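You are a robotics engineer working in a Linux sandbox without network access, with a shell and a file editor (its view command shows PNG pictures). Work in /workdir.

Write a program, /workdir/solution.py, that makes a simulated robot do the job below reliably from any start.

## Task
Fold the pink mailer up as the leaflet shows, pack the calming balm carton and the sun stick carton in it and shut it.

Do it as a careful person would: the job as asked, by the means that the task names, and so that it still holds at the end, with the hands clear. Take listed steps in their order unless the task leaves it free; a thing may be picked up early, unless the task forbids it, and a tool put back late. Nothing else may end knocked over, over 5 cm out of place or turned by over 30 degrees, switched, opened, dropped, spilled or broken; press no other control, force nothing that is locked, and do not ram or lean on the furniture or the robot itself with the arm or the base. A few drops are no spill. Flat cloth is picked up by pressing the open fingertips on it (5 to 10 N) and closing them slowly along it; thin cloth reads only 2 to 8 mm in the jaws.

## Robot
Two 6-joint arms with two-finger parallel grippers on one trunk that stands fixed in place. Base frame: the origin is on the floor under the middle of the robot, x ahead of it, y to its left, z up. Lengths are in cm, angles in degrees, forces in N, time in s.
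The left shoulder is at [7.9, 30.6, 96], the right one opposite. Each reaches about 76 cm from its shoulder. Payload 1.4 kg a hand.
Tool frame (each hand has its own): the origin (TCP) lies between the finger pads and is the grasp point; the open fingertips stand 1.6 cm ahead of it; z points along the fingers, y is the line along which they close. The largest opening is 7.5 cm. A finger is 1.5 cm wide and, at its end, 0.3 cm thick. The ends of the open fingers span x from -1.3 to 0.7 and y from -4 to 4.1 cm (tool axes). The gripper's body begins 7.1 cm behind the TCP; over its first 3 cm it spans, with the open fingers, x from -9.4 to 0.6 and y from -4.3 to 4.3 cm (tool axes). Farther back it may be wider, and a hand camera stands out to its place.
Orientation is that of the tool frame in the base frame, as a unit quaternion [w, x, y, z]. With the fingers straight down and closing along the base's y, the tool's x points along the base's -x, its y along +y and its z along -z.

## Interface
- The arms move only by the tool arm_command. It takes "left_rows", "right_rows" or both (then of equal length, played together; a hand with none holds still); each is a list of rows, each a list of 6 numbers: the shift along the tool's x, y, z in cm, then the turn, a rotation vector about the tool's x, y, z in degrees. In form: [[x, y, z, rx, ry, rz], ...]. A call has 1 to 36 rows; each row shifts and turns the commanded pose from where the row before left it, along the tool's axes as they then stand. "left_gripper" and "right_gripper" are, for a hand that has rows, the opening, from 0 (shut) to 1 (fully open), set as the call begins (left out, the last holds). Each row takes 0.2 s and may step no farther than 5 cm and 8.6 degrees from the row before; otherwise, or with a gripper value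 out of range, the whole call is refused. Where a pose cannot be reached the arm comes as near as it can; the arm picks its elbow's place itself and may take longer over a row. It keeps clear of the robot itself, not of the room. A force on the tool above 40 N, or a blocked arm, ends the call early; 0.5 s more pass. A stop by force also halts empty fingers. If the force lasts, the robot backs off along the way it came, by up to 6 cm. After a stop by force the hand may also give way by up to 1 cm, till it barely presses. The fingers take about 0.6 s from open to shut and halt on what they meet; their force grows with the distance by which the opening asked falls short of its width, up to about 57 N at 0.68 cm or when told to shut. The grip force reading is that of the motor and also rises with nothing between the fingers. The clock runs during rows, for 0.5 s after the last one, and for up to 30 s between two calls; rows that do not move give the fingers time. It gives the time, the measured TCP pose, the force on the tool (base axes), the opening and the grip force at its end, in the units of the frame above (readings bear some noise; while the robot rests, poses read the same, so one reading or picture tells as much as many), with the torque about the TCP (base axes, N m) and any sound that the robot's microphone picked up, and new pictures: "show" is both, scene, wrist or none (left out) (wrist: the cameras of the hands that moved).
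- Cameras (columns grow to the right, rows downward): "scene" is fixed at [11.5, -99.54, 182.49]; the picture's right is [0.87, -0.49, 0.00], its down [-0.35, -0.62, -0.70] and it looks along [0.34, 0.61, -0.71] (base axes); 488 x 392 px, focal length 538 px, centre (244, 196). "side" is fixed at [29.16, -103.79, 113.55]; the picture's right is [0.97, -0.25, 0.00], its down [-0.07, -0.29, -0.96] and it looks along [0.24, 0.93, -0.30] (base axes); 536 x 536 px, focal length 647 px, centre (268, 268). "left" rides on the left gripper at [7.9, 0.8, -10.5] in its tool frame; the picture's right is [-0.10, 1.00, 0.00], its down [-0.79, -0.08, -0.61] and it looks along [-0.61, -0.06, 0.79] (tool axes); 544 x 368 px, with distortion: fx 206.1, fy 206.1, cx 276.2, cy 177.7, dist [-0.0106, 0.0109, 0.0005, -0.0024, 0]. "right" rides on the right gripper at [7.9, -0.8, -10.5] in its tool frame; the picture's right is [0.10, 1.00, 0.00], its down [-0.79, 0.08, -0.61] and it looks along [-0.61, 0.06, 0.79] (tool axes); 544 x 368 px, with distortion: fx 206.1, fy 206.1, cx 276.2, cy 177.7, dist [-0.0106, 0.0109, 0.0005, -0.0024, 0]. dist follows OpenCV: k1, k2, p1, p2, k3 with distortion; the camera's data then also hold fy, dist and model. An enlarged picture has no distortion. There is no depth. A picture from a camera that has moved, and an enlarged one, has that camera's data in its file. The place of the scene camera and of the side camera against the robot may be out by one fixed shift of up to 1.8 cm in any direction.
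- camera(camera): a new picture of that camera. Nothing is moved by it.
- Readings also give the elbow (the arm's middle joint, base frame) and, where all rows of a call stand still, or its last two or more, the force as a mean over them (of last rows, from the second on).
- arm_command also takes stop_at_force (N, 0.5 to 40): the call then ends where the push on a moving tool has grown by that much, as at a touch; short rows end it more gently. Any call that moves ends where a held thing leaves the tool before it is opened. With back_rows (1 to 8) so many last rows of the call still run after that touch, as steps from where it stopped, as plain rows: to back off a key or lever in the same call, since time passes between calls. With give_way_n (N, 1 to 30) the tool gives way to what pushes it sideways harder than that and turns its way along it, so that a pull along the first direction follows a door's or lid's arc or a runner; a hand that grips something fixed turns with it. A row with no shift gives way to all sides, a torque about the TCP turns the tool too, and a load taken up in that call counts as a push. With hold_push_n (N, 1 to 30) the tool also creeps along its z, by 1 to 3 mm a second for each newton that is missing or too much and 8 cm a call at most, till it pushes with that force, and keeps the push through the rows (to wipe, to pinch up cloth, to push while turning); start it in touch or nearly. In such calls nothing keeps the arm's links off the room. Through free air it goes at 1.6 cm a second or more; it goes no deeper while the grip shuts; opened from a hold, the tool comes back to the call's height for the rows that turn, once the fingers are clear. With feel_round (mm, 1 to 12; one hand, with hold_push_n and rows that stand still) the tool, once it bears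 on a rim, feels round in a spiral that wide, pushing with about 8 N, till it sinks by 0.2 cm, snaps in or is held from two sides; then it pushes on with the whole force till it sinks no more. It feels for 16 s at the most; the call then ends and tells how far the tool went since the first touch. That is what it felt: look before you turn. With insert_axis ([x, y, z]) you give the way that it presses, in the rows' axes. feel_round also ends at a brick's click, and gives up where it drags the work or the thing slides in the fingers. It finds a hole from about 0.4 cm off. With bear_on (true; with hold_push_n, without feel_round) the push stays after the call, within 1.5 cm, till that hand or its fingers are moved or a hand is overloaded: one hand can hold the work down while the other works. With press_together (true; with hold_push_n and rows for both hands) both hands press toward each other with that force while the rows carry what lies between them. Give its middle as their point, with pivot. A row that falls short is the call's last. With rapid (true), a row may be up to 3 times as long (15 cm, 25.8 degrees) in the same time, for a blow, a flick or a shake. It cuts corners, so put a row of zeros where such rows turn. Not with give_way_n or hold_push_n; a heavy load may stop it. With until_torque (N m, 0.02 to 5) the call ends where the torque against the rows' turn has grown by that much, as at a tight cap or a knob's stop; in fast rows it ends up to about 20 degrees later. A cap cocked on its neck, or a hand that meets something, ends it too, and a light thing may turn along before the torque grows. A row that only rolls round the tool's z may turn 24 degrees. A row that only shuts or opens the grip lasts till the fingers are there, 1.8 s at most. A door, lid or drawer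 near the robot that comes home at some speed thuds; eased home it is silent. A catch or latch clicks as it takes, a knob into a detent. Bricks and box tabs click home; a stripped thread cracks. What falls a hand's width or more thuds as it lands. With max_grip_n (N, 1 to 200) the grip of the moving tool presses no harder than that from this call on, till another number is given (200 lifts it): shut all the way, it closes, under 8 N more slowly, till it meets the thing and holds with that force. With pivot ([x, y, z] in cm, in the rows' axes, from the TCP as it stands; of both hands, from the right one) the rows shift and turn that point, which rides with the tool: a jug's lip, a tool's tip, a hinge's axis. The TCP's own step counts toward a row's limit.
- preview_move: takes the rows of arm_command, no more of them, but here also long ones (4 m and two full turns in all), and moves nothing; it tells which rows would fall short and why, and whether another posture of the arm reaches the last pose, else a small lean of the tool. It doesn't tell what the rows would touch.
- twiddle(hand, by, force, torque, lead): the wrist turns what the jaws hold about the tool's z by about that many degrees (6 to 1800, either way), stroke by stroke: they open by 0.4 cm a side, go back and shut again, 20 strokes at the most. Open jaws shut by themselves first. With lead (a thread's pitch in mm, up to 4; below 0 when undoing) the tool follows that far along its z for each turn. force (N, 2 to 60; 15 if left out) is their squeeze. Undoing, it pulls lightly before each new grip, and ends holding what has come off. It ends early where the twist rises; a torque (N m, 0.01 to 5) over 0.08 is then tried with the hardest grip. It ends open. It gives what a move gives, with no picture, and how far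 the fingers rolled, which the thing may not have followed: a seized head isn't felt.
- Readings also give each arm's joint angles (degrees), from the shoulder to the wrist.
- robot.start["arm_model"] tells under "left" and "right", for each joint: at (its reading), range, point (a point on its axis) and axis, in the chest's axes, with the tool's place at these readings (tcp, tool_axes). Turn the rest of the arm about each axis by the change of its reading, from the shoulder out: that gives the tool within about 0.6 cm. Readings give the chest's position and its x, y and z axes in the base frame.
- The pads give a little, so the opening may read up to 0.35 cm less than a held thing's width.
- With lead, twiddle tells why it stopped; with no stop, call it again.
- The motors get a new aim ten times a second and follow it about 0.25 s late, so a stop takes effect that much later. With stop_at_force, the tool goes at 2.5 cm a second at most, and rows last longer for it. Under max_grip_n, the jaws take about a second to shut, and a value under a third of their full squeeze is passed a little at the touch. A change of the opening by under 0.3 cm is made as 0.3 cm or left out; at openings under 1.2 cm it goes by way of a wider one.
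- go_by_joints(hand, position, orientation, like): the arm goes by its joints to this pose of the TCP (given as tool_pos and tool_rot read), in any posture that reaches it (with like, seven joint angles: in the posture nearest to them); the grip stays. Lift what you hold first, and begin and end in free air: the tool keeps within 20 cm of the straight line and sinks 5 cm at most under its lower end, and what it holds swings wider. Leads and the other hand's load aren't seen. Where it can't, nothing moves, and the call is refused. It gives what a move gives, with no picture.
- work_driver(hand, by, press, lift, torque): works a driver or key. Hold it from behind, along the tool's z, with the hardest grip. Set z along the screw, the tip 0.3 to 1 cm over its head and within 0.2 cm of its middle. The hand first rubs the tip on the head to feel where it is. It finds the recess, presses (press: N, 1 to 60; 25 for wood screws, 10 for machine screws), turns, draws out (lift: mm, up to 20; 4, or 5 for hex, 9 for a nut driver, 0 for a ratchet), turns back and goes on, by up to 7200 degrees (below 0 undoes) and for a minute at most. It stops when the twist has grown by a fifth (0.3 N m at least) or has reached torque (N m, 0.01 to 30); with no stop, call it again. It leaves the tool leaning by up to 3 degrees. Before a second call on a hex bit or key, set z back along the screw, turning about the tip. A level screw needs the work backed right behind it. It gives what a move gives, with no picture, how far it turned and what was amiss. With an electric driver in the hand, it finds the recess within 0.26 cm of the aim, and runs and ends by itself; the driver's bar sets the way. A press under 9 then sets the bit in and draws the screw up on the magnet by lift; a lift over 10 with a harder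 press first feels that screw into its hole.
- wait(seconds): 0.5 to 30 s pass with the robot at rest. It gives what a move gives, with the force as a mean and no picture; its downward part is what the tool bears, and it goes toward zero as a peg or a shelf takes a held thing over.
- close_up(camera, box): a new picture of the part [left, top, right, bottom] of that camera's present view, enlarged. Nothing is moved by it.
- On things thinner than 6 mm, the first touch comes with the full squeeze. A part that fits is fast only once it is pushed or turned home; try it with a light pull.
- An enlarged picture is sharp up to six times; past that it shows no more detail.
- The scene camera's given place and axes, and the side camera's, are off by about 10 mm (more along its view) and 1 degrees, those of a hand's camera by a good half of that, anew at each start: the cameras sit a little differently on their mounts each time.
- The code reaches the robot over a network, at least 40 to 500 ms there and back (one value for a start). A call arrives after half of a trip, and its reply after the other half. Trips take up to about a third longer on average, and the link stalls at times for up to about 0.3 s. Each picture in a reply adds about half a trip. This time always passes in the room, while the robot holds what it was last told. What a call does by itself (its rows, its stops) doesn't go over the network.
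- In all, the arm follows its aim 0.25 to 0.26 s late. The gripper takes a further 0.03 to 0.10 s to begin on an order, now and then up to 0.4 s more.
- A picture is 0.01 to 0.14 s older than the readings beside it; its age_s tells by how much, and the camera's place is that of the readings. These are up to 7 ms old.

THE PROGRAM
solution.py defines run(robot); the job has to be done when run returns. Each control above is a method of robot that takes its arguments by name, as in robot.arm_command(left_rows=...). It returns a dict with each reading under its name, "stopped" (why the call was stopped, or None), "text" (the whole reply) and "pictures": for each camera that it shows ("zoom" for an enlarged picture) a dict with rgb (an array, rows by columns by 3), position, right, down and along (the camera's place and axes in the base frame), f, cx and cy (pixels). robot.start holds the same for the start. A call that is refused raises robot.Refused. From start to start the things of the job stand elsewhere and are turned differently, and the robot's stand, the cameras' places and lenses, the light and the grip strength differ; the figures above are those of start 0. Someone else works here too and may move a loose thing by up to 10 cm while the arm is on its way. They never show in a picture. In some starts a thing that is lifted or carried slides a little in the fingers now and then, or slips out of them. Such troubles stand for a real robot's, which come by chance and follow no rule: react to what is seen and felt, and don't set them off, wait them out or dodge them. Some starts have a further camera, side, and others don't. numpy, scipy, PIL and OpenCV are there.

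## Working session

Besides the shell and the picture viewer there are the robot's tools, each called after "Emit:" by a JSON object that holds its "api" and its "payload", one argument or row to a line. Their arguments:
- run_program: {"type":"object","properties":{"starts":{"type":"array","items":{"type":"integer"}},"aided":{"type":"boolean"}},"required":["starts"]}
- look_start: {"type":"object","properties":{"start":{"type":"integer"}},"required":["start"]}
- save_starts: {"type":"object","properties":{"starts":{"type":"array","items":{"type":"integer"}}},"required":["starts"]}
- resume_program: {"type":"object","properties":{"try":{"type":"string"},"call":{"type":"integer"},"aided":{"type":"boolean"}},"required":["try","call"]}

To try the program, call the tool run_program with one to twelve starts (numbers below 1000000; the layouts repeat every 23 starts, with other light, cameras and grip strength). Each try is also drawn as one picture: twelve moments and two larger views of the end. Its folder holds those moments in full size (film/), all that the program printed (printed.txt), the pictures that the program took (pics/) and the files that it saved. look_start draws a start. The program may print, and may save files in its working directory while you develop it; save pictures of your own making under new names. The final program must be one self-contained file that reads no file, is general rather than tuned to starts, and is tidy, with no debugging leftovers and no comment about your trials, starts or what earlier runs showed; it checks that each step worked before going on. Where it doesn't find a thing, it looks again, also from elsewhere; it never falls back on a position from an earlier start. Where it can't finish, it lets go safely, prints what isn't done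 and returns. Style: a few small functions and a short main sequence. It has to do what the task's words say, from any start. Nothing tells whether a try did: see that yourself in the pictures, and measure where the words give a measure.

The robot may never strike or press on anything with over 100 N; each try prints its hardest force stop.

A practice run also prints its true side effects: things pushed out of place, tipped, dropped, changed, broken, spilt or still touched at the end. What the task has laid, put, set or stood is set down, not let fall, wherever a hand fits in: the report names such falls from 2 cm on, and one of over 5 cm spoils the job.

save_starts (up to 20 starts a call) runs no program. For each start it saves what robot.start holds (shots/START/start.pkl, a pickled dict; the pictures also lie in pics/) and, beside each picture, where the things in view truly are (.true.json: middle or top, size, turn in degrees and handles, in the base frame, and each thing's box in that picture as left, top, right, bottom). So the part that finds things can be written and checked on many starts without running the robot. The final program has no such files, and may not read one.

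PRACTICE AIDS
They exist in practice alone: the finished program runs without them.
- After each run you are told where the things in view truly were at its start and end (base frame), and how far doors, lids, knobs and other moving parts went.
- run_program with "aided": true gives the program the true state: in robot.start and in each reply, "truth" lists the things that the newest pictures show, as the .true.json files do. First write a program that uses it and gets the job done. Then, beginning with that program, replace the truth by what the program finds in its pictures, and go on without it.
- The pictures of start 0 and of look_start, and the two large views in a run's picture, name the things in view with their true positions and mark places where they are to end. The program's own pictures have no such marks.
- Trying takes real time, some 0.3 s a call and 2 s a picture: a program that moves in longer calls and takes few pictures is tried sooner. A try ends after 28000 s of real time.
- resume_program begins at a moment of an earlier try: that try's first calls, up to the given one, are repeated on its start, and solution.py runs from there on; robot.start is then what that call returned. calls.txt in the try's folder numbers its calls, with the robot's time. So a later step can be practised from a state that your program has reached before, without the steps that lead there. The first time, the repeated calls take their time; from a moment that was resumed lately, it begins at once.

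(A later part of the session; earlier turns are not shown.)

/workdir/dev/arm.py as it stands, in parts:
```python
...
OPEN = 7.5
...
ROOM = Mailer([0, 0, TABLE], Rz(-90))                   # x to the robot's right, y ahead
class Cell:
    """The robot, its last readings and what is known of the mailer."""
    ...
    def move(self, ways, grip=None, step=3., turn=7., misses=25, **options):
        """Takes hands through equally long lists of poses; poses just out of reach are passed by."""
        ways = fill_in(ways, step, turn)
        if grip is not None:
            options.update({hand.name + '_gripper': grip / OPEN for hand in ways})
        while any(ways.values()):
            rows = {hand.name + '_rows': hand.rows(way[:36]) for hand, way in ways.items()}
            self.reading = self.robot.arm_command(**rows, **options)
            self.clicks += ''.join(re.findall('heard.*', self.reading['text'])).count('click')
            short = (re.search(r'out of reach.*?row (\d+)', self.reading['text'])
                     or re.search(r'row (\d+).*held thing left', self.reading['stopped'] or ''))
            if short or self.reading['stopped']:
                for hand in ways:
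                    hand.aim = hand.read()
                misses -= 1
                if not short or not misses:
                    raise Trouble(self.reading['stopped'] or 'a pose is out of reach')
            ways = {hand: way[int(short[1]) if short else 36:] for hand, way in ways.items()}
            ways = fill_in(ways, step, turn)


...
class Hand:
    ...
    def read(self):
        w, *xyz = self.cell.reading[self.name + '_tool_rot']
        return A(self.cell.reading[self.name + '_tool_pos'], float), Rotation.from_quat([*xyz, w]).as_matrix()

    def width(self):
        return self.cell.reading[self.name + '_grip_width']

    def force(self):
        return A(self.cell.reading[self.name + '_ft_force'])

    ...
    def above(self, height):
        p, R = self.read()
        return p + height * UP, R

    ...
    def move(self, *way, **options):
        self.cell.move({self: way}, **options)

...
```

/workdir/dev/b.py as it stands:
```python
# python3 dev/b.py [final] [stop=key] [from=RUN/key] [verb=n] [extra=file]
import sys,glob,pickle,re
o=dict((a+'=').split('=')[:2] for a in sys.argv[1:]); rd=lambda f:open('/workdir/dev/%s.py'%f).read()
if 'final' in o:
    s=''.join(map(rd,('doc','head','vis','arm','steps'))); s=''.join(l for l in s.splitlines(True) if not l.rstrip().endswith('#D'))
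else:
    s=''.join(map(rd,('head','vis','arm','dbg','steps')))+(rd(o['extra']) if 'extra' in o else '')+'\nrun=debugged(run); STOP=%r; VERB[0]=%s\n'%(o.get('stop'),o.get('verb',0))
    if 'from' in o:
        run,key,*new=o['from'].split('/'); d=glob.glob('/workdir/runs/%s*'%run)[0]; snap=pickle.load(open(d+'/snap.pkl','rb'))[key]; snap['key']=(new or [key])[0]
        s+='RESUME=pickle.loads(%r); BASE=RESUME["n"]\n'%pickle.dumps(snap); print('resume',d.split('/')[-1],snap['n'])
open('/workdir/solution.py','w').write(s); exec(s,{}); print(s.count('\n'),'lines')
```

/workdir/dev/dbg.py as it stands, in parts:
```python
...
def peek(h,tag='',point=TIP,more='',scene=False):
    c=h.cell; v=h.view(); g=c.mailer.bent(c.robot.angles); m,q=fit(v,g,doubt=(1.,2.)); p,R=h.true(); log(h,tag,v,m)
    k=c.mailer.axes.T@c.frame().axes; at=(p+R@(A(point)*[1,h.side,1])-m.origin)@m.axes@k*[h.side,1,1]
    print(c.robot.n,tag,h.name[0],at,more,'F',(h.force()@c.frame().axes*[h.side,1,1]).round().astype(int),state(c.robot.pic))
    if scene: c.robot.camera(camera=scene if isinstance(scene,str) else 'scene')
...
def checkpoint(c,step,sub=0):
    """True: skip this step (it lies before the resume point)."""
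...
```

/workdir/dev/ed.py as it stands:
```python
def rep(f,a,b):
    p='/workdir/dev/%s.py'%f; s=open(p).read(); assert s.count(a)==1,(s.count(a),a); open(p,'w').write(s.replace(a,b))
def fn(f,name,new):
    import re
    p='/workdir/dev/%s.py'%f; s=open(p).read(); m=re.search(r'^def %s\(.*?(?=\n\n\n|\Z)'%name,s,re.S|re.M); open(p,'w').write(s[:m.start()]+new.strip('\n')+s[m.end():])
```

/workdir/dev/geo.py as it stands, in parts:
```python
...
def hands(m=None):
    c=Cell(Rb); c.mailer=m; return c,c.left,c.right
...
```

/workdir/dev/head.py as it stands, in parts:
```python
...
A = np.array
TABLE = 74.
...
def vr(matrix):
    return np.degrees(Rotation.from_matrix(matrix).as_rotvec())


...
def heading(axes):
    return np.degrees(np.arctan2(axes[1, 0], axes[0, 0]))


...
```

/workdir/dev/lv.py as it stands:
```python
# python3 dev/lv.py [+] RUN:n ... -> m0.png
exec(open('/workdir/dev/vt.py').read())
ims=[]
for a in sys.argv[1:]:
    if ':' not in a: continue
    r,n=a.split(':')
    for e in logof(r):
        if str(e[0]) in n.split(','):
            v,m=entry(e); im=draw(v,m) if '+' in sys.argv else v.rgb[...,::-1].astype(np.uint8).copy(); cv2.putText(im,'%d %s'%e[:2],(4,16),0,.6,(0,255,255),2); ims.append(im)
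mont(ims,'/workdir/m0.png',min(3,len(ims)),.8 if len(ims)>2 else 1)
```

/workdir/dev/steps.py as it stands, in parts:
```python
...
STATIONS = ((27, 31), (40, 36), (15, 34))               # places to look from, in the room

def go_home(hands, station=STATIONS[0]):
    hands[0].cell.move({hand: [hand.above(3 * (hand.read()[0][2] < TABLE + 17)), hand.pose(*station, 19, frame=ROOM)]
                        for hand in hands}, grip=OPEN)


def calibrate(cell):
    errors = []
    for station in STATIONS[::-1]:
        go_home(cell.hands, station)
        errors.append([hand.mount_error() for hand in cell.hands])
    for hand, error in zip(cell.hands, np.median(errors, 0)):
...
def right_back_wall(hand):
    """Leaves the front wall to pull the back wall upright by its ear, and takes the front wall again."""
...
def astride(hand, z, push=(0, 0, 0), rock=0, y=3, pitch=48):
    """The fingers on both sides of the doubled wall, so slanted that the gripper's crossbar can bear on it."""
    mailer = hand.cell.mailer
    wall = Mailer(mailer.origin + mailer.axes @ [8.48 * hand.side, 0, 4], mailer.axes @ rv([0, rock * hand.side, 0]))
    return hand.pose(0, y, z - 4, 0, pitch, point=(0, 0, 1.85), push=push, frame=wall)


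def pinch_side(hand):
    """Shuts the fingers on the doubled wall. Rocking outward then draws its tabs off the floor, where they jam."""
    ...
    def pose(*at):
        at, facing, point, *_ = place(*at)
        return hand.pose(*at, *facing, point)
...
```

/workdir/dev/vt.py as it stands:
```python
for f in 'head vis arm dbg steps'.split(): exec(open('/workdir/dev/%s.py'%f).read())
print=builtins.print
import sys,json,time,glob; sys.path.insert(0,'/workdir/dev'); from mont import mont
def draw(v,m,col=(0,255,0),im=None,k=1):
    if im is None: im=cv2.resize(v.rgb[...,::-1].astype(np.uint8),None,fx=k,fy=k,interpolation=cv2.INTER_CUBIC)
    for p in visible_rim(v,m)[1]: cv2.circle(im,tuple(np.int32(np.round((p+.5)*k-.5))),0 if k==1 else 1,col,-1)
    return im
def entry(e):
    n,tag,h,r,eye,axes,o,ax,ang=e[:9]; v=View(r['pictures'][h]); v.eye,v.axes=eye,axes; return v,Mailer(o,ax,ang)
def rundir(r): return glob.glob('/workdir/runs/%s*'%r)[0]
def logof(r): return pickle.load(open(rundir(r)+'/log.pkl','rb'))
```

```bash
cd /workdir && for s in 24 25 26 28 29 31; do echo "-- $s"; grep -h -e ' e160 ' runs/077_start$s/log.txt | head -4 | sed 's/  */ /g' | cut -c1-110; done; sed -n '408,418p' runs/077_start26/calls.txt | cut -c1-220; python3 dev/lv.py + 077_start26:403,404,405,406,407,408,409,410
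```

```text
-- 24
188 e160 r [5.8 4.1 2.5] F [ 0 -2 0] # B=82 rBE=154
196 e160 r [ 5.9 -4.3 1.5] F [ 2 1 -1] # rFE=170
270 e160 l [4.9 3.8 2.6] F [ 0 -2 -2] # lBE=172
278 e160 l [ 5.4 -4.8 1.9] F [ 1 4 -2] # lFE=169
-- 25
189 e160 r [5.7 4.7 1.5] F [ 1 -3 0] # M41.3,-0.2 y-93 t0 B=81 rBE=172
197 e160 r [ 5.4 -4. 1.4] F [ 0 3 -1] # rFE=168
290 e160 l [6.6 4.1 0.5] F [ 2 -2 -1] # M41.7,-0.5 y-90 t0 lBE=146
298 e160 l [ 5.8 -4. 1.3] F [ 1 2 -1] # lFE=165
-- 26
175 e160 r [5.8 4.6 2.1] F [ 1 -3 1] # B=82 rBE=167
183 e160 r [ 5.5 -4. 1.3] F [1 3 1] # rFE=167
258 e160 l [5.7 4.3 2.5] F [ 0 -2 -1] # lBE=169
266 e160 l [ 6. -4.3 1.9] F [1 4 0] # lFE=168
-- 28
212 e160 r [5.3 4.4 3.2] F [ 0 -1 -1] # B=81 rBE=161
220 e160 r [ 5.6 -3.9 2.1] F [ 1 4 -2] # rFE=167
-- 29
204 e160 r [6.7 5.4 1.5] F [ 4 -5 1] # M41.4,0.1 y-84 t0 B=82 rBE=147
212 e160 r [ 5.7 -3.3 0.9] F [0 1 0] # rFE=154
220 e160 r [6.8 4.4 2.7] F [ 4 -4 3] # M42.0,0.6 y-83 t0 rBE=140
265 e160 r [ 5. -3.9 1.6] F [1 3 0] # rFE=155 rO=8
-- 31
199 e160 r [5.9 4.5 2.1] F [ 1 -3 2] # B=82 rBE=164
207 e160 r [ 5.7 -3.9 1.6] F [3 3 0] # rFE=167
215 e160 r [ 5.6 -3.9 1.6] F [ 2 4 -1] # rFE=167
313 e160 l [5.4 3.9 2.1] F [ 1 -1 0] # lBE=164
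408 628.8 s camera
409 631.4 s arm_command
410 631.5 s camera
411 634.5 s arm_command
412 638.3 s arm_command
413 639.9 s arm_command
414 640.0 s camera
415 640.1 s camera
416 640.2 s camera
417 641.2 s arm_command
418 642.9 s arm_command
```

View /workdir/m0.png

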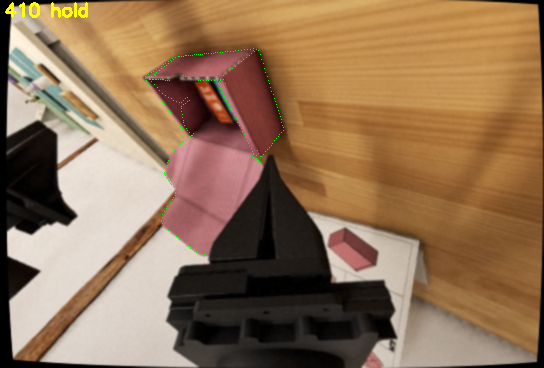

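```bash
cd /workdir && ls runs/077_start26/pics | grep -v json | tail -32 | tr '\n' ' '; cat dev/mont.py; sed -n 1,3p runs/077_start26/calls.txt
```

```text
401_right.png 403_right.png 408_right.png 410_right.png 413_right.png 416_left.png 424_left.png 426_right.png 435_right.png 436_scene.png 437_left.png 438_right.png 446_left.png 447_right.png 449_left.png 450_right.png 452_left.png 453_right.png 455_left.png 460_scene.png 461_left.png 462_right.png 470_left.png 471_right.png 473_left.png 474_right.png 476_left.png 477_right.png 479_left.png 484_scene.png 485_left.png 486_right.png import cv2,numpy as np,sys,os
def mont(files,out,cols=3,scale=1.0,label=True):
    ims=[cv2.imread(x) if isinstance(x,str) else x for x in files]
    if scale!=1: ims=[cv2.resize(i,None,fx=scale,fy=scale,interpolation=cv2.INTER_AREA if scale<1 else cv2.INTER_CUBIC) for i in ims]
    for i,f in zip(ims,files):
        if isinstance(f,str) and label: cv2.putText(i,os.path.basename(f)[:-4],(3,14),0,.5,(0,255,255),1)
    H=max(i.shape[0] for i in ims); W=max(i.shape[1] for i in ims)
    ims=[cv2.copyMakeBorder(i,0,H-i.shape[0],0,W-i.shape[1],0) for i in ims]
    while len(ims)%cols: ims.append(ims[0]*0)
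    cv2.imwrite(out,np.vstack([np.hstack(ims[i:i+cols]) for i in range(0,len(ims),cols)]))
if __name__=='__main__':
    mont(sys.argv[3:],'/workdir/m0.png',int(sys.argv[1]),float(sys.argv[2]))
1 3.4 s arm_command
2 3.5 s camera
3 3.6 s camera
```

```bash
cd /workdir && P=runs/077_start26/pics; python3 dev/mont.py 3 .9 $P/460_scene.png $P/461_left.png $P/462_right.png; cat $P/461_left.json | head -c 700
```

```text
{"position": [37.63, 14.02, 81.43], "right": [0.993, -0.0768, 0.0891], "down": [-0.0913, -0.025, 0.9955], "along": [-0.0743, -0.9967, -0.0319], "f": 206.1, "cx": 276.2, "cy": 177.7, "fy": 206.1, "dist": [-0.0106, 0.0109, 0.0005, -0.0024, 0], "model": "radial", "age_s": 0.027}
```

View /workdir/m0.png

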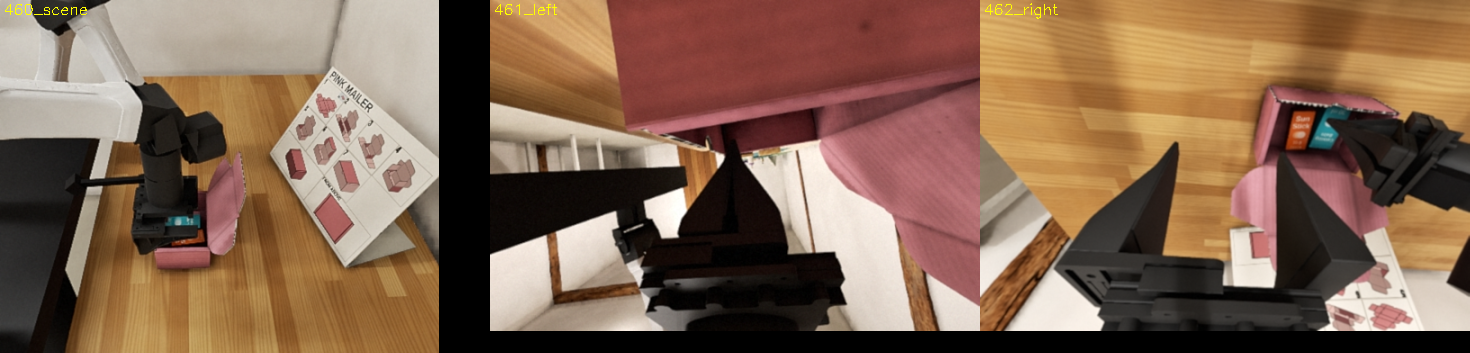

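```bash
cd /workdir && cat dev/vt.py | cut -c1-250; cat > dev/t.py <<'E'
exec(open('/workdir/dev/vt.py').read())
import sys
np.set_printoptions(precision=2,suppress=True,linewidth=200)
for e in logof(sys.argv[1]):
    if int(sys.argv[2])<=e[0]<=int(sys.argv[3]):
        n,tag,h,pic,eye,axes,o,ax,ang,tr=e
        p=pic['pictures'][h]; t=[t for t in pic['truth'] if t['name']=='pink mailer']
        R0=A([p['right'],p['down'],p['along']])
        print(n,tag,h[0],'o',o,'yaw %.0f tilt %.1f'%(heading(ax),np.degrees(np.arccos(ax[2,2]))),t and t[0]['centre'],'deye',eye-p['position'],'rot',vr(axes.T@R0).round(1),'tool',pic[h+'_tool_pos'] if h+'_tool_pos' in pic else '')
E
python3 dev/t.py 077_start26 370 439
```

```text
for f in 'head vis arm dbg steps'.split(): exec(open('/workdir/dev/%s.py'%f).read())
print=builtins.print
import sys,json,time,glob; sys.path.insert(0,'/workdir/dev'); from mont import mont
def draw(v,m,col=(0,255,0),im=None,k=1):
    if im is None: im=cv2.resize(v.rgb[...,::-1].astype(np.uint8),None,fx=k,fy=k,interpolation=cv2.INTER_CUBIC)
    for p in visible_rim(v,m)[1]: cv2.circle(im,tuple(np.int32(np.round((p+.5)*k-.5))),0 if k==1 else 1,col,-1)
    return im
def entry(e):
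    n,tag,h,r,eye,axes,o,ax,ang=e[:9]; v=View(r['pictures'][h]); v.eye,v.axes=eye,axes; return v,Mailer(o,ax,ang)
def rundir(r): return glob.glob('/workdir/runs/%s*'%r)[0]
def logof(r): return pickle.load(open(rundir(r)+'/log.pkl','rb'))
370 carton r o [41.06 -0.87 74.  ] yaw -92 tilt 0.0 [41.0, -0.9, 74.1] deye [ 0.1   0.71 -0.93] rot [-0.3 -1.4 -2.7] tool 
373 hold l o [42.05 -1.63 74.68] yaw -88 tilt 1.8 [41.0, -0.9, 74.1] deye [-0.72  0.11 -0.06] rot [-0.5 -3.   1.7] tool 
380 held l o [40.66  0.39 73.78] yaw -91 tilt 1.9 [40.1, 0.3, 74.1] deye [ 0.25  0.19 -0.16] rot [-2.8 -2.2 -0.1] tool 
382 see_lid r o [40.84  0.77 74.53] yaw -93 tilt 1.7 [40.1, 0.3, 74.1] deye [-0.41  1.27 -0.22] rot [-0.8  0.3 -2.9] tool 
390 see_lid r o [40.39  0.38 73.88] yaw -91 tilt 1.4 [40.2, 0.2, 74.2] deye [-0.23  1.04 -0.38] rot [-2.1 -0.8 -0.7] tool 
410 hold l o [40.96 -0.19 74.21] yaw -89 tilt 0.2 [40.2, 0.2, 74.1] deye [-0.52  0.03 -0.03] rot [ 1.2 -3.3  0.6] tool 
433 hold l o [40.92 -0.24 73.96] yaw -89 tilt 0.9 [40.2, 0.2, 74.1] deye [-0.53  0.01 -0.24] rot [ 1.4 -3.4  0.5] tool 
```

```bash
cd /workdir && grep -h '!!' runs/07[3-7]*/log.txt | sed 's/[0-9][0-9.]*/N/g' | sort | uniq -c | sort -rn | cut -c1-260 | head -20; grep -rh -o 'commanded.\{0,160\}' runs/0[0-7]*/printed.txt | sed 's/[0-9][0-9.]*/N/g' | sort | uniq -c | sort -rn | head
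```

```text
     10   !! N shut_lid  ['left (row N: joint N at its end (N is at the shoulder); short by N cm and N degrees)']
     10   !! N shut_lid  ["left (row N: the arm can't take that pose from this posture; short by N cm and N degrees)"]
     10   !! N fold_ear  ["left (row N: the arm can't take that pose from this posture; short by N cm and N degrees)"]
      2   !! N withdraw  ["left (row N: the arm can't take that pose from this posture; short by N cm and N degrees)"]
      1   !! N withdraw stopped in row N (left hand): the force on the tool changed by as much as was asked; the commanded p []
      1   !! N withdraw  ['left (row N: joint N at its end (N is at the shoulder); short by N cm and N degrees)']
      1   !! N roll_side stopped in row N (right hand): the held thing left the tool; the commanded pose is now the measured  []
      1   !! N raise_side stopped in row N (left hand): the force on the tool passed its limit at N N (the readings are from  []
      1   !! N pinch_side stopped in row N (left hand): the held thing left the tool; the commanded pose is now the measured o []
      1   !! N park stopped in row N (left hand): the held thing left the tool; the commanded pose is now the measured  []
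      1   !! N park  ["left (row N: the arm can't take that pose from this posture; short by N cm and N degrees)"]
      1   !! N latch_side stopped in row N (left hand): the held thing left the tool; the commanded pose is now the measured o []
      1   !! N latch_side stopped in row N (left hand): the held thing left the tool; the commanded pose is now the measured  []
      1   !! N go  ['right(row N: joint N at its end (N is at the shoulder); short by N cm and N degrees)']
      1   !! N fold_ear stopped in row N (right hand): the force on the tool passed its limit at N N (the readings are from []
      1   !! N crease_tuck stopped in row N (right hand): the held thing left the tool; the commanded pose is now the measured []
      5 commanded pose is now the measured  []
      4 commanded pose is now the measured one
      1 commanded pose is now the measured one')
      1 commanded pose is now the measured o []
```

```bash
cd /workdir && cat > dev/x4.py <<'E'

def run(robot):
    cell=Cell(robot); l,r=cell.hands
    def rep(t): print(t,*[(h.read()[0]-h.aim[0]).round(2) for h in cell.hands])
    go_home(cell.hands); rep('home')
    def press():
        l.move(l.pose(45,42,3,frame=ROOM),grip=0); l.move(l.pose(45,42,-2.5,frame=ROOM),step=1); rep('pressed')
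    press()
    try: r.move(r.pose(45,42,3,frame=ROOM),grip=0); r.move(r.pose(45,42,-2.5,frame=ROOM),step=1,stop_at_force=5)
    except Trouble as t: print(t)
    go_home(cell.hands); rep('after force stop')
    for h in cell.hands: h.aim=h.read()
    press()
    r.move(r.pose(45,42,10,frame=ROOM),r.pose(45,72,10,frame=ROOM))
    print(cell.reading['text'][-600:])
    go_home(cell.hands); rep('after out of reach')
E
python3 dev/b.py extra=x4 verb=1
```

```text
1383 lines
```

Emit:
{"api": "run_program", "payload": {
  "starts": [29],
  "aided": true
}}

```text
start 29: the program ran to its end; ended at 40 s after 33 calls; force stops 0; side effects: none; picture: runs/078_start29/film.png
truly, at the start (base frame, cm): pink mailer middle [32.9, -3.2, 74.1], turned -94.0 degrees; calming balm carton middle [49.3, 18.1, 74.9], turned 89.0 degrees; pink mailer inside top [33.3, -3.2, 74.3], turned -94.0 degrees; sun stick carton middle [48.3, -26.5, 74.9], turned -84.0 degrees; pink mailer right wall top middle [31.7, -18.6, 74.1], turned to 0.0 degrees (shut 90.0, open 0.0); pink mailer right outer wall middle [32.0, -15.1, 74.1], turned to -0.0 degrees (shut 90.0, open 0.0); pink mailer right inner wall middle [31.4, -22.0, 74.1], turned to 0.0 degrees (shut 90.0, open 0.0); pink mailer right back ear middle [40.7, -14.8, 74.1], turned to 0.0 degrees (shut 90.0, open 0.0); pink mailer right front ear middle [23.4, -13.5, 74.1], turned to -0.0 degrees (shut 90.0, open 0.0); pink mailer right lid wing middle [49.5, -14.5, 74.1], turned to 0.0 degrees (shut 90.0, open 0.0); pink mailer back wall middle [41.6, -3.8, 74.1], turned to -0.0 degrees (shut 90.0, open 0.0); pink mailer front wall middle [24.1, -2.5, 74.1], turned to -0.0 degrees (shut 90.0, open 0.0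); pink mailer lid middle [50.2, -4.5, 74.1], turned to -0.0 degrees (shut 90.0, open 0.0); pink mailer left back ear middle [42.3, 7.1, 74.1], turned to 0.0 degrees (shut 90.0, open 0.0); pink mailer tuck flap middle [58.5, -5.1, 74.1], turned to -0.0 degrees (shut 90.0, open 0.0); pink mailer left outer wall middle [33.8, 8.8, 74.1], turned to -0.0 degrees (shut 90.0, open 0.0)
truly, at the end (base frame, cm): pink mailer middle [32.9, -3.2, 74.1], turned -94.0 degrees; calming balm carton middle [49.3, 18.1, 74.9], turned 89.0 degrees; pink mailer inside top [33.3, -3.2, 74.3], turned -94.0 degrees; sun stick carton middle [48.3, -26.5, 74.9], turned -84.0 degrees; pink mailer left inner wall middle [34.3, 15.7, 74.1], turned to 0.0 degrees (shut 90.0, open 0.0); pink mailer right lid wing middle [49.5, -14.5, 74.1], turned to 0.0 degrees (shut 90.0, open 0.0); pink mailer right inner wall middle [31.4, -22.0, 74.1], turned to 0.0 degrees (shut 90.0, open 0.0); pink mailer right back ear middle [40.7, -14.8, 74.1], turned to 0.0 degrees (shut 90.0, open 0.0); pink mailer left wall top middle [34.0, 12.3, 74.1], turned to 0.0 degrees (shut 90.0, open 0.0); pink mailer right wall top middle [31.7, -18.6, 74.1], turned to 0.0 degrees (shut 90.0, open 0.0); pink mailer right outer wall middle [32.0, -15.1, 74.1], turned to -0.0 degrees (shut 90.0, open 0.0); pink mailer left outer wall middle [33.8, 8.8, 74.1], turned to -0.0 degrees (shut 90.0, open 0.0); pink mailer left back ear middle [42.3, 7.1, 74.1], turned to 0.0 degrees (shut 90.0, open 0.0); leaflet middle [77.5, -14.7, 87.3], turned -107.0 degrees; pink mailer left lid wing middle [51.0, 5.5, 74.1], turned to 0.0 degrees (shut 90.0, open 0.0); pink mailer left front ear middle [25.0, 8.5, 74.1], turned to -0.0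 degrees (shut 90.0, open 0.0)
truly, parts that move: pink mailer right wall top turns from 90 (shut) to 0 (open) degrees: 0 at the start, 0 to 0 on the way, 0 at the end; pink mailer right outer wall turns from 90 (shut) to 0 (open) degrees: -0 at the start, -0 to -0 on the way, -0 at the end; pink mailer right inner wall turns from 90 (shut) to 0 (open) degrees: 0 at the start, 0 to 0 on the way, 0 at the end; pink mailer right back ear turns from 90 (shut) to 0 (open) degrees: 0 at the start, 0 to 0 on the way, 0 at the end; pink mailer right front ear turns from 90 (shut) to 0 (open) degrees: -0 at the start, -0 to -0 on the way, -0 at the end; pink mailer right lid wing turns from 90 (shut) to 0 (open) degrees: 0 at the start, 0 to 0 on the way, 0 at the end; pink mailer back wall turns from 90 (shut) to 0 (open) degrees: -0 at the start, -0 to -0 on the way, -0 at the end; pink mailer front wall turns from 90 (shut) to 0 (open) degrees: -0 at the start, -0 to -0 on the way, -0 at the end
  !! 11 run  ['right(row 1: joint 4 at its end (1 is at the shoulder); short by 2.6 cm and 7.0 degrees)']
  !! 12 run  ['right(row 1: joint 4 at its end (1 is at the shoulder); short by 2.3 cm and 4.0 degrees)']
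  !! 13 run  ['right(row 1: joint 4 at its end (1 is at the shoulder); short by 2.3 cm and 4.0 degrees)']
  !! 14 run  ['right(row 1: joint 4 at its end (1 is at the shoulder); short by 2.1 cm and 4.0 degrees)']
  !! 15 run  ['right(row 1: joint 4 at its end (1 is at the shoulder); short by 2.2 cm and 4.0 degrees)']
  !! 16 run  ['right(row 1: joint 4 at its end (1 is at the shoulder); short by 2.4 cm and 4.0 degrees)']
  !! 17 run  ['right(row 1: joint 4 at its end (1 is at the shoulder); short by 2.4 cm and 3.0 degrees)']
  !! 18 run  ['right(row 1: joint 4 at its end (1 is at the shoulder); short by 2.6 cm and 3.0 degrees)']
  !! 19 run  ['right(row 1: joint 4 at its end (1 is at the shoulder); short by 2.4 cm and 3.0 degrees)']
  !! 20 run  ['right(row 1: joint 4 at its end (1 is at the shoulder); short by 2.3 cm and 4.0 degrees)']
  !! 21 run  ['right(row 1: joint 4 at its end (1 is at the shoulder); short by 2.3 cm and 3.0 degrees)']
  !! 22 run  ['right(row 1: joint 4 at its end (1 is at the shoulder); short by 2.3 cm and 3.0 degrees)']
  !! 23 run  ['right(row 1: joint 4 at its end (1 is at the shoulder); short by 2.3 cm and 3.0 degrees)']
  !! 24 run  ['right(row 1: joint 4 at its end (1 is at the shoulder); short by 2.4 cm and 3.0 degrees)']
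  !! 25 run  ['right(row 1: joint 4 at its end (1 is at the shoulder); short by 2.2 cm and 3.0 degrees)']
  !! 26 run  ['right(row 1: joint 4 at its end (1 is at the shoulder); short by 2.2 cm and 3.0 degrees)']
  !! 27 run  ['right(row 1: joint 4 at its end (1 is at the shoulder); short by 2.4 cm and 3.0 degrees)']
  !! 28 run  ['right(row 1: joint 4 at its end (1 is at the shoulder); short by 2.1 cm and 4.0 degrees)']
  !! 29 run  ['right(row 1: joint 4 at its end (1 is at the shoulder); short by 1.8 cm and 4.0 degrees)']
  !! 30 run  ['right(row 1: joint 4 at its end (1 is at the shoulder); short by 2.4 cm and 3.0 degrees)']
  !! 31 run  ['right(row 1: joint 4 at its end (1 is at the shoulder); short by 2.5 cm and 3.0 degrees)']
  !! 32 run  ['right(row 1: joint 4 at its end (1 is at the shoulder); short by 2.4 cm and 3.0 degrees)']
  !! 33 run  ['right(row 1: joint 4 at its end (1 is at the shoulder); short by 2.4 cm and 3.0 degrees)']
('move', 480) ('move', 384) Trouble('a pose is out of reach')
```

```bash
cd /workdir && head -8 runs/078_start29/log.txt | cut -c1-250
```

```text
home [-0.3  0.2 -0.1] [-0.   0.2  0. ]
pressed [0.  0.2 2.2] [-0.1  0.2  0.1]
  !! 5 run stopped in row 6 (right hand): the force on the tool changed by as much as was asked; the commanded  []
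stopped in row 6 (right hand): the force on the tool changed by as much as was asked; the commanded pose now lies on the row's line, as far along as the tool got
after force stop [-0.4  0.1  1.7] [ 0.6 -0.  -0.4]
pressed [0.6 0.1 2.2] [ 0.  0. -0.]
  !! 9 run  ['right(row 12: joint 4 at its end (1 is at the shoulder); short by 1.8 cm and 0.0 degrees)']
  !! 10 run  ['right(row 1: joint 4 at its end (1 is at the shoulder); short by 1.0 cm and 4.0 degrees)']
```

```bash
cd /workdir && python3 - <<'E'
exec(open('dev/ed.py').read())
rep('x4',"    r.move(r.pose(45,42,10,frame=ROOM),r.pose(45,72,10,frame=ROOM))\n","    with contextlib.suppress(Trouble): r.move(r.pose(45,42,10,frame=ROOM),r.pose(45,72,10,frame=ROOM),misses=1)\n")
E
python3 dev/b.py extra=x4
```

```text
1383 lines
```

Emit:
{"api": "resume_program", "payload": {
  "try": "078_start29",
  "call": 6,
  "aided": true
}}

```text
start 29: the program ran to its end; ended at 39 s after 12 calls; force stops 0; side effects: none; picture: runs/079_start29/film.png
truly, at the start (base frame, cm): pink mailer middle [32.9, -3.2, 74.1], turned -94.0 degrees; calming balm carton middle [49.3, 18.1, 74.9], turned 89.0 degrees; pink mailer inside top [33.3, -3.2, 74.3], turned -94.0 degrees; sun stick carton middle [48.3, -26.5, 74.9], turned -84.0 degrees; pink mailer right wall top middle [31.7, -18.6, 74.1], turned to 0.0 degrees (shut 90.0, open 0.0); pink mailer right outer wall middle [32.0, -15.1, 74.1], turned to -0.0 degrees (shut 90.0, open 0.0); pink mailer right inner wall middle [31.4, -22.0, 74.1], turned to 0.0 degrees (shut 90.0, open 0.0); pink mailer right back ear middle [40.7, -14.8, 74.1], turned to 0.0 degrees (shut 90.0, open 0.0); pink mailer right front ear middle [23.4, -13.5, 74.1], turned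 to -0.0 degrees (shut 90.0, open 0.0); pink mailer right lid wing middle [49.5, -14.5, 74.1], turned to 0.0 degrees (shut 90.0, open 0.0); pink mailer back wall middle [41.6, -3.8, 74.1], turned to -0.0 degrees (shut 90.0, open 0.0); pink mailer front wall middle [24.1, -2.5, 74.1], turned to -0.0 degrees (shut 90.0, open 0.0); pink mailer lid middle [50.2, -4.5, 74.1], turned to -0.0 degrees (shut 90.0, open 0.0); pink mailer left back ear middle [42.3, 7.1, 74.1], turned to 0.0 degrees (shut 90.0, open 0.0); pink mailer tuck flap middle [58.5, -5.1, 74.1], turned to -0.0 degrees (shut 90.0, open 0.0); pink mailer left outer wall middle [33.8, 8.8, 74.1], turned to -0.0 degrees (shut 90.0, open 0.0)
truly, at the end (base frame, cm): pink mailer middle [32.9, -3.2, 74.1], turned -94.0 degrees; calming balm carton middle [49.3, 18.1, 74.9], turned 89.0 degrees; pink mailer inside top [33.3, -3.2, 74.3], turned -94.0 degrees; sun stick carton middle [48.3, -26.5, 74.9], turned -84.0 degrees; pink mailer left inner wall middle [34.3, 15.7, 74.1], turned to 0.0 degrees (shut 90.0, open 0.0); pink mailer right inner wall middle [31.4, -22.0, 74.1], turned to 0.0 degrees (shut 90.0, open 0.0); pink mailer right wall top middle [31.7, -18.6, 74.1], turned to 0.0 degrees (shut 90.0, open 0.0); pink mailer left wall top middle [34.0, 12.3, 74.1], turned to 0.0 degrees (shut 90.0, open 0.0); pink mailer right outer wall middle [32.0, -15.1, 74.1], turned to -0.0 degrees (shut 90.0, open 0.0); pink mailer left outer wall middle [33.8, 8.8, 74.1], turned to -0.0 degrees (shut 90.0, open 0.0); pink mailer right front ear middle [23.4, -13.5, 74.1], turned to -0.0 degrees (shut 90.0, open 0.0); pink mailer left front ear middle [25.0, 8.5, 74.1], turned to -0.0 degrees (shut 90.0,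 open 0.0); pink mailer right back ear middle [40.7, -14.8, 74.1], turned to 0.0 degrees (shut 90.0, open 0.0); pink mailer left back ear middle [42.3, 7.1, 74.1], turned to 0.0 degrees (shut 90.0, open 0.0); pink mailer right lid wing middle [49.5, -14.5, 74.1], turned to 0.0 degrees (shut 90.0, open 0.0); pink mailer front wall middle [24.1, -2.5, 74.1], turned to -0.0 degrees (shut 90.0, open 0.0)
truly, parts that move: pink mailer right wall top turns from 90 (shut) to 0 (open) degrees: 0 at the start, 0 to 0 on the way, 0 at the end; pink mailer right outer wall turns from 90 (shut) to 0 (open) degrees: -0 at the start, -0 to -0 on the way, -0 at the end; pink mailer right inner wall turns from 90 (shut) to 0 (open) degrees: 0 at the start, 0 to 0 on the way, 0 at the end; pink mailer right back ear turns from 90 (shut) to 0 (open) degrees: 0 at the start, 0 to 0 on the way, 0 at the end; pink mailer right front ear turns from 90 (shut) to 0 (open) degrees: -0 at the start, -0 to -0 on the way, -0 at the end; pink mailer right lid wing turns from 90 (shut) to 0 (open) degrees: 0 at the start, 0 to 0 on the way, 0 at the end; pink mailer back wall turns from 90 (shut) to 0 (open) degrees: -0 at the start, -0 to -0 on the way, -0 at the end; pink mailer front wall turns from 90 (shut) to 0 (open) degrees: -0 at the start, -0 to -0 on the way, -0 at the end
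  !! 11 go_home  ['right(row 1: joint 4 at its end (1 is at the shoulder); short by 2.4 cm and 0.0 degrees)']
after out of reach [-0.1  0.2  0.3] [-1.4  0.5  3.1]
```

```bash
cd /workdir && cat runs/079_start29/log.txt | cut -c1-420 | tail -18
```

```text
after force stop [0.4 0.  1.6] [-0.1 -0.1 -0.5]
pressed [ 0.3 -0.   2.2] [ 0. -0. -0.]
  !! 9 run  ['right(row 12: joint 4 at its end (1 is at the shoulder); short by 2.0 cm and 0.0 degrees)']
.87, 85.98]
right_tool_rot: [0.066, 0.0, 0.998, -0.02]
right_ft_force: [-2.2, 0.3, -1.0]
right_moment: [-0.05, -0.28, 0.03]
right_grip_width: 7.49
right_finger_force: 0.1
right_joint angles: [-16.9, 70.0, 0.0, 21.6, 80.5, 90.0, -16.9]
right_elbow: [31.7, -37.8, 105.0]
right hand out of reach, approached as far as the arm can: row 12 (row 12: joint 4 at its end (1 is at the shoulder); short by 2.0 cm and 0.0 degrees)
right joints allow a turn about the tool's z of: [140.0, -100.0]
chest position: [-0.01, -0.04, 95.99]
chest axes: [[1.0, 0.0, 0.0001], [0.0, 1.0, 0.0001], [-0.0001, -0.0001, 1.0]]
  !! 10 go_home  ['right(row 1: joint 4 at its end (1 is at the shoulder); short by 1.0 cm and 0.0 degrees)']
  !! 11 go_home  ['right(row 1: joint 4 at its end (1 is at the shoulder); short by 2.4 cm and 0.0 degrees)']
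after out of reach [-0.1  0.2  0.3] [-1.4  0.5  3.1]
```

```bash
cd /workdir
python3 - <<'E'
exec(open('dev/ed.py').read())
rep('arm',"""                for hand in ways:
                    hand.aim = hand.read()
""","""                for hand in self.hands if self.reading['stopped'] else ways:
                    hand.aim = hand.read()
""")
fn('steps','go_home','''
def go_home(hands, station=STATIONS[0]):
    hands[0].cell.move({hand: [hand.above(3 * (hand.read()[0][2] < TABLE + 17)), hand.pose(*station, 19, frame=ROOM)]
                        for hand in hands}, grip=OPEN)
    for hand in hands:                                  # a move that was cut short leaves the aim astray
        (p, R), (q, S) = hand.aim, hand.read()
        if norm(q - p) > 1.2 or norm(vr(R.T @ S)) > 4:
            print('   astray', hand.name, q - p, vr(R.T @ S))  #D
            hand.aim = q, S
''')
E
cat > dev/x4.py <<'E'

def latch_side(hand):
    cell = hand.cell
    def pk(t): peek(hand, t, (0, 0, 1.85), (hand.width(), cell.reading[hand.name + '_finger_force']))
    hand.move(astride(hand, 3.2, y=-1, pitch=28), astride(hand, 3.2), grip=3, step=1)
    pinch_side(hand)
    hand.move(astride(hand, 2.4), step=1)
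    right_back_wall(hand.other); pk('changed')
    checkpoint(cell, pinch_side, 1)
    push = hand.press(lambda push: astride(hand, 1.3, push), 25); pk('pressed')
    for g in (1.1, 1.45, 1.0, .7):
        if cell.clicks: break
        hand.move(hand.aim, hand.aim, grip=g, max_grip_n=200); pk('g%.2f'%g)
    raise Halt
E
python3 dev/b.py extra=x4 verb=1 from=077_start28/latch_side.1
```

```text
resume 077_start28 246
1387 lines
```

Emit:
{"api": "resume_program", "payload": {
  "try": "077_start28",
  "call": 246,
  "aided": true
}}

```text
start 28: the program ran to its end; ended at 687 s after 146 calls; force stops 3, the hardest at 68 N; side effects: care box front is still touched; care box right side is still touched; care box right inner is still touched; picture: runs/080_start28/film.png
truly, at the start (base frame, cm): pink mailer middle [47.1, 16.5, 74.1], turned -56.0 degrees; calming balm carton middle [41.2, 46.6, 74.9], turned -137.0 degrees; pink mailer inside top [47.4, 16.7, 74.3], turned -56.0 degrees; sun stick carton middle [50.8, -9.3, 74.9], turned 66.0 degrees; pink mailer left inner wall middle [36.5, 32.2, 74.1], turned to 0.0 degrees (shut 90.0, open 0.0); pink mailer left front ear middle [33.8, 20.8, 74.1], turned to -0.0 degrees (shut 90.0, open 0.0); pink mailer left wall top middle [38.5, 29.4, 74.1], turned to 0.0 degrees (shut 90.0, open 0.0); pink mailer left outer wall middle [40.4, 26.5, 74.1], turned to -0.0 degrees (shut 90.0, open 0.0); pink mailer left back ear middle [48.2, 30.5, 74.1], turned to 0.0 degrees (shut 90.0, open 0.0); pink mailer front wall middle [39.8, 11.6, 74.1], turned to 0.0 degrees (shut 90.0, open 0.0); pink mailer back wall middle [54.4, 21.4, 74.1], turned to -0.0 degrees (shut 90.0, open 0.0); pink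 mailer left lid wing middle [56.0, 34.6, 74.1], turned to 0.0 degrees (shut 90.0, open 0.0); pink mailer right front ear middle [46.1, 2.5, 74.1], turned to -0.0 degrees (shut 90.0, open 0.0); pink mailer lid middle [61.6, 26.2, 74.1], turned to -0.0 degrees (shut 90.0, open 0.0); pink mailer right outer wall middle [53.8, 6.5, 74.1], turned to -0.0 degrees (shut 90.0, open 0.0)
truly, at the end (base frame, cm): pink mailer middle [41.7, 0.3, 74.3], turned -89.0 degrees; calming balm carton middle [43.9, 46.6, 74.9], turned 88.0 degrees; pink mailer inside top [42.1, 0.3, 74.4], turned -89.0 degrees; sun stick carton middle [44.0, -47.0, 74.9], turned 87.0 degrees; pink mailer right outer wall middle [41.9, -8.6, 77.3], turned to 89.9 degrees (shut 90.0, open 0.0); pink mailer right inner wall middle [41.9, -7.7, 77.7], turned to 114.3 degrees (shut 90.0, open 0.0); pink mailer right back ear middle [45.2, -8.2, 77.3], turned to 89.6 degrees (shut 90.0, open 0.0); pink mailer right wall top middle [41.9, -8.3, 80.7], turned to 60.1 degrees (shut 90.0, open 0.0); pink mailer right front ear middle [38.8, -8.3, 77.2], turned to 89.6 degrees (shut 90.0, open 0.0); pink mailer left front ear middle [35.8, 11.1, 77.5], turned to 0.0 degrees (shut 90.0, open 0.0); pink mailer front wall middle [36.1, 0.1, 77.4], turned to 90.5 degrees (shut 90.0, open 0.0); pink mailer left outer wall middle [41.4, 12.3, 74.5], turned to 0.1 degrees (shut 90.0, open 0.0); pink mailer back wall middle [47.5, 0.4, 77.4], turned to 86.7 degrees (shut 90.0, open 0.0); pink mailer left wall top middle [41.3, 15.8, 74.5], turned to -0.0 degrees (shut 90.0, open 0.0); pink mailer right lid wing middle [51.3, -9.7, 84.8], turned to -1.3 degrees (shut 90.0, open 0.0); pink mailer left back ear middle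 [47.6, 11.3, 77.4], turned to -6.6 degrees (shut 90.0, open 0.0)
truly, parts that move: pink mailer left inner wall turns from 90 (shut) to 0 (open) degrees: 0 at the start, 0 to 0 on the way, -0 at the end; pink mailer left front ear turns from 90 (shut) to 0 (open) degrees: -0 at the start, -0 to -0 on the way, 0 at the end; pink mailer left wall top turns from 90 (shut) to 0 (open) degrees: 0 at the start, -0.1 to 0 on the way, -0 at the end; pink mailer left outer wall turns from 90 (shut) to 0 (open) degrees: -0 at the start, -0.1 to 0.5 on the way, 0.1 at the end; pink mailer left back ear turns from 90 (shut) to 0 (open) degrees: 0 at the start, -78.2 to 3.3 on the way, -6.6 at the end; pink mailer front wall turns from 90 (shut) to 0 (open) degrees: 0 at the start, 0 to 133.1 on the way, 90.5 at the end; pink mailer back wall turns from 90 (shut) to 0 (open) degrees: -0 at the start, -0 to 161 on the way, 86.7 at the end; pink mailer left lid wing turns from 90 (shut) to 0 (open) degrees: 0 at the start, 0 to 0.1 on the way, 0.1 at the end
 M42.7,1.4 y-86 t1 F=
== hold.1 285 t494
287 hold l q0.67 d0.7,0 lBE~-47 rFE~77 rO~52 rW~40 rI~68 # M42.5,1.3 y-86 t0 rW=70 rI=109
   gauge F 82(90) L -26(-34)
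294 held l [ 3.8 -5.7  3.8]  F [ 1 -1 10] # M41.4,0.2 y-88 t0 F=92 B=88 rBE=85 rO=52 rI=71
== raise_side.1 294 t512
== roll_side.1 295 t518
  !! 309 roll_side stopped in row 1 (right hand): the held thing left the tool; the commanded pose is now the measured  []
311 t8 r [ 5.6 -1.6  2. ] want [ 5.7 -1.   2.8] lead [-1.   0.3  0. ] F [-1  1  2] # M41.6,0.2 y-89 t0 rBE=89 rO=88 rW=42 rI=111
== latch_side.1+ 311 t538
316 pinched r [8.9 2.  3.3] 0.97 F [1 0 0] # rO=90 rW=56 rI=121
328 changed r [8.4 1.7 3.2] (0.86, 30.5) F [ 1 -1  3] # M41.7,0.5 y-89 t2 lBE=-7 rW=59
== pinch_side.1+ 328 t579
   press 8 25
331 pressed r [8.3 3.2 2.6] (0.86, 30.3) F [  5 -12  25] # M41.8,0.5 y-89 t1 rI=120
  !! 332 latch_side stopped in row 2 (right hand): the force on the tool passed its limit at 51 N (the readings are from []
close_side: stopped in row 2 (right hand): the force on the tool passed its limit at 51 N (the readings are from after the stop); the commanded pose is now the measured one
  FAILED [('close_side', 1130), ('g', 651), ('latch_side', 1383), ('move', 480), ('move', 384)]
335  t=585 F=90 B=88 rFE=90 lBE=-7 rBE=90 rO=90 rW=61 rI=113 # F=90 rI=113
345 find_mailer l q0.69 d0.8,1 lBE~-47 rFE~77 rW~40 # M42.0,0.4 y-90 t0 rFE=89 rBE=85 rO=52 rW=29 rI=72
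== hold.1+ 345 t600
347 hold l q0.72 d0.5,1 lBE~-47 rFE~77 rW~40 # F=75
   gauge F 76(75) L -26(-34)
354 held l [ 3.8 -5.5  3.8]  F [ 1  0 13] # M41.4,0.3 y-89 t0 F=92 B=86
== raise_side.1+ 354 t620
== roll_side.1+ 355 t625
368 t8 r [ 5.9 -1.4  2.6] want [ 5.7 -1.   2.8] lead [-1.   0.5  0.7] F [0 0 1] # rBE=89 rO=88 rW=39 rI=112
== latch_side.1++ 368 t640
373 pinched r [8.6 1.7 2.3] 0.97 F [-1  2 -3] # rO=90 rW=57 rI=121
385 changed r [8.5 2.2 2.4] (0.86, 30.7) F [-2  0  3] # M41.4,0.3 y-89 t1 rW=60 rI=120
== pinch_side.1++ 385 t679
   press 9 26
388 pressed r [8.5 2.7 2.1] (0.86, 30.7) F [  5 -12  26] 
  !! 389 latch_side stopped in row 2 (right hand): the force on the tool passed its limit at 42 N (the readings are from []
close_side: stopped in row 2 (right hand): the force on the tool passed its limit at 42 N (the readings are from after the stop); the commanded pose is now the measured one
  FAILED [('close_side', 1130), ('g', 651), ('latch_side', 1383), ('move', 480), ('move', 384)]
392  t=685 F=90 B=87 rFE=90 lBE=-7 rBE=90 rO=90 rW=60 rI=114 # rI=114
```

```bash
cd /workdir && head -12 runs/080_start28/log.txt | cut -c1-200; python3 dev/lv.py 080_start28:263,266,267,268,269,270; ls runs/080_start28/pics | grep -v json | head -12 | tr '\n' ' '
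```

```text
== latch_side.1 246 t422
251 pinched r [9.1 2.  3.3] 0.86 F [ 2 -1 -2] # rBE=90 rO=90 rW=64 rI=116
263 changed r [8.5 2.3 3.1] (0.86, 20.0) F [ 1 -1  2] # M42.1,1.5 y-87 t0 B=91 lBE=-11 rW=62 rI=118
== pinch_side.1 263 t462
   press 10 24
266 pressed r [9.  3.2 2.4] (0.9, 21.1) F [  4 -11  24] # M42.2,1.5 y-86 t0 
  !! 267 latch_side stopped in row 2 (right hand): the force on the tool passed its limit at 68 N (the readings are from []
close_side: stopped in row 2 (right hand): the force on the tool passed its limit at 68 N (the readings are from after the stop); the commanded pose is now the measured one
  FAILED [('close_side', 1130), ('g', 651), ('latch_side', 1383), ('move', 480), ('move', 384)]
270  t=468 F=90 B=91 rFE=90 lBE=-11 rBE=90 rO=90 rW=72 rI=107 # M42.7,1.4 y-86 t1 F=
== hold.1 285 t494
287 hold l q0.67 d0.7,0 lBE~-47 rFE~77 rO~52 rW~40 rI~68 # M42.5,1.3 y-86 t0 rW=70 rI=109
289_right.png 303_right.png 306_right.png 308_scene.png 309_left.png 310_right.png 318_left.png 319_right.png 321_left.png 322_right.png 325_left.png 326_right.png 
```

```bash
cd /workdir && cat > dev/x4.py <<'E'

MAXFAIL=1
def latch_side(hand):
    cell = hand.cell
    def pk(t): peek(hand, t, (0, 0, 1.85), (hand.width(), cell.reading[hand.name + '_finger_force']))
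    hand.move(hand.aim, hand.aim, grip=1.05, max_grip_n=200); pk('eased')
    hand.move(astride(hand, 1.6), step=.4); pk('down')
    for f in (6, 12, 16, 20):
        hand.move(astride(hand, 1.3, (0,0,-f)), step=.4); pk('f%d'%f)
        if hand.force()[2]>29: break
    for g in (1.45, 1.0, .7):
        if cell.clicks: break
        hand.move(hand.aim, hand.aim, grip=g, max_grip_n=200); pk('g%.2f'%g)
    raise Halt
E
python3 dev/b.py extra=x4 verb=1 from=080_start28/pinch_side.1/latch_side.1
```

```text
resume 080_start28 263
1387 lines
```

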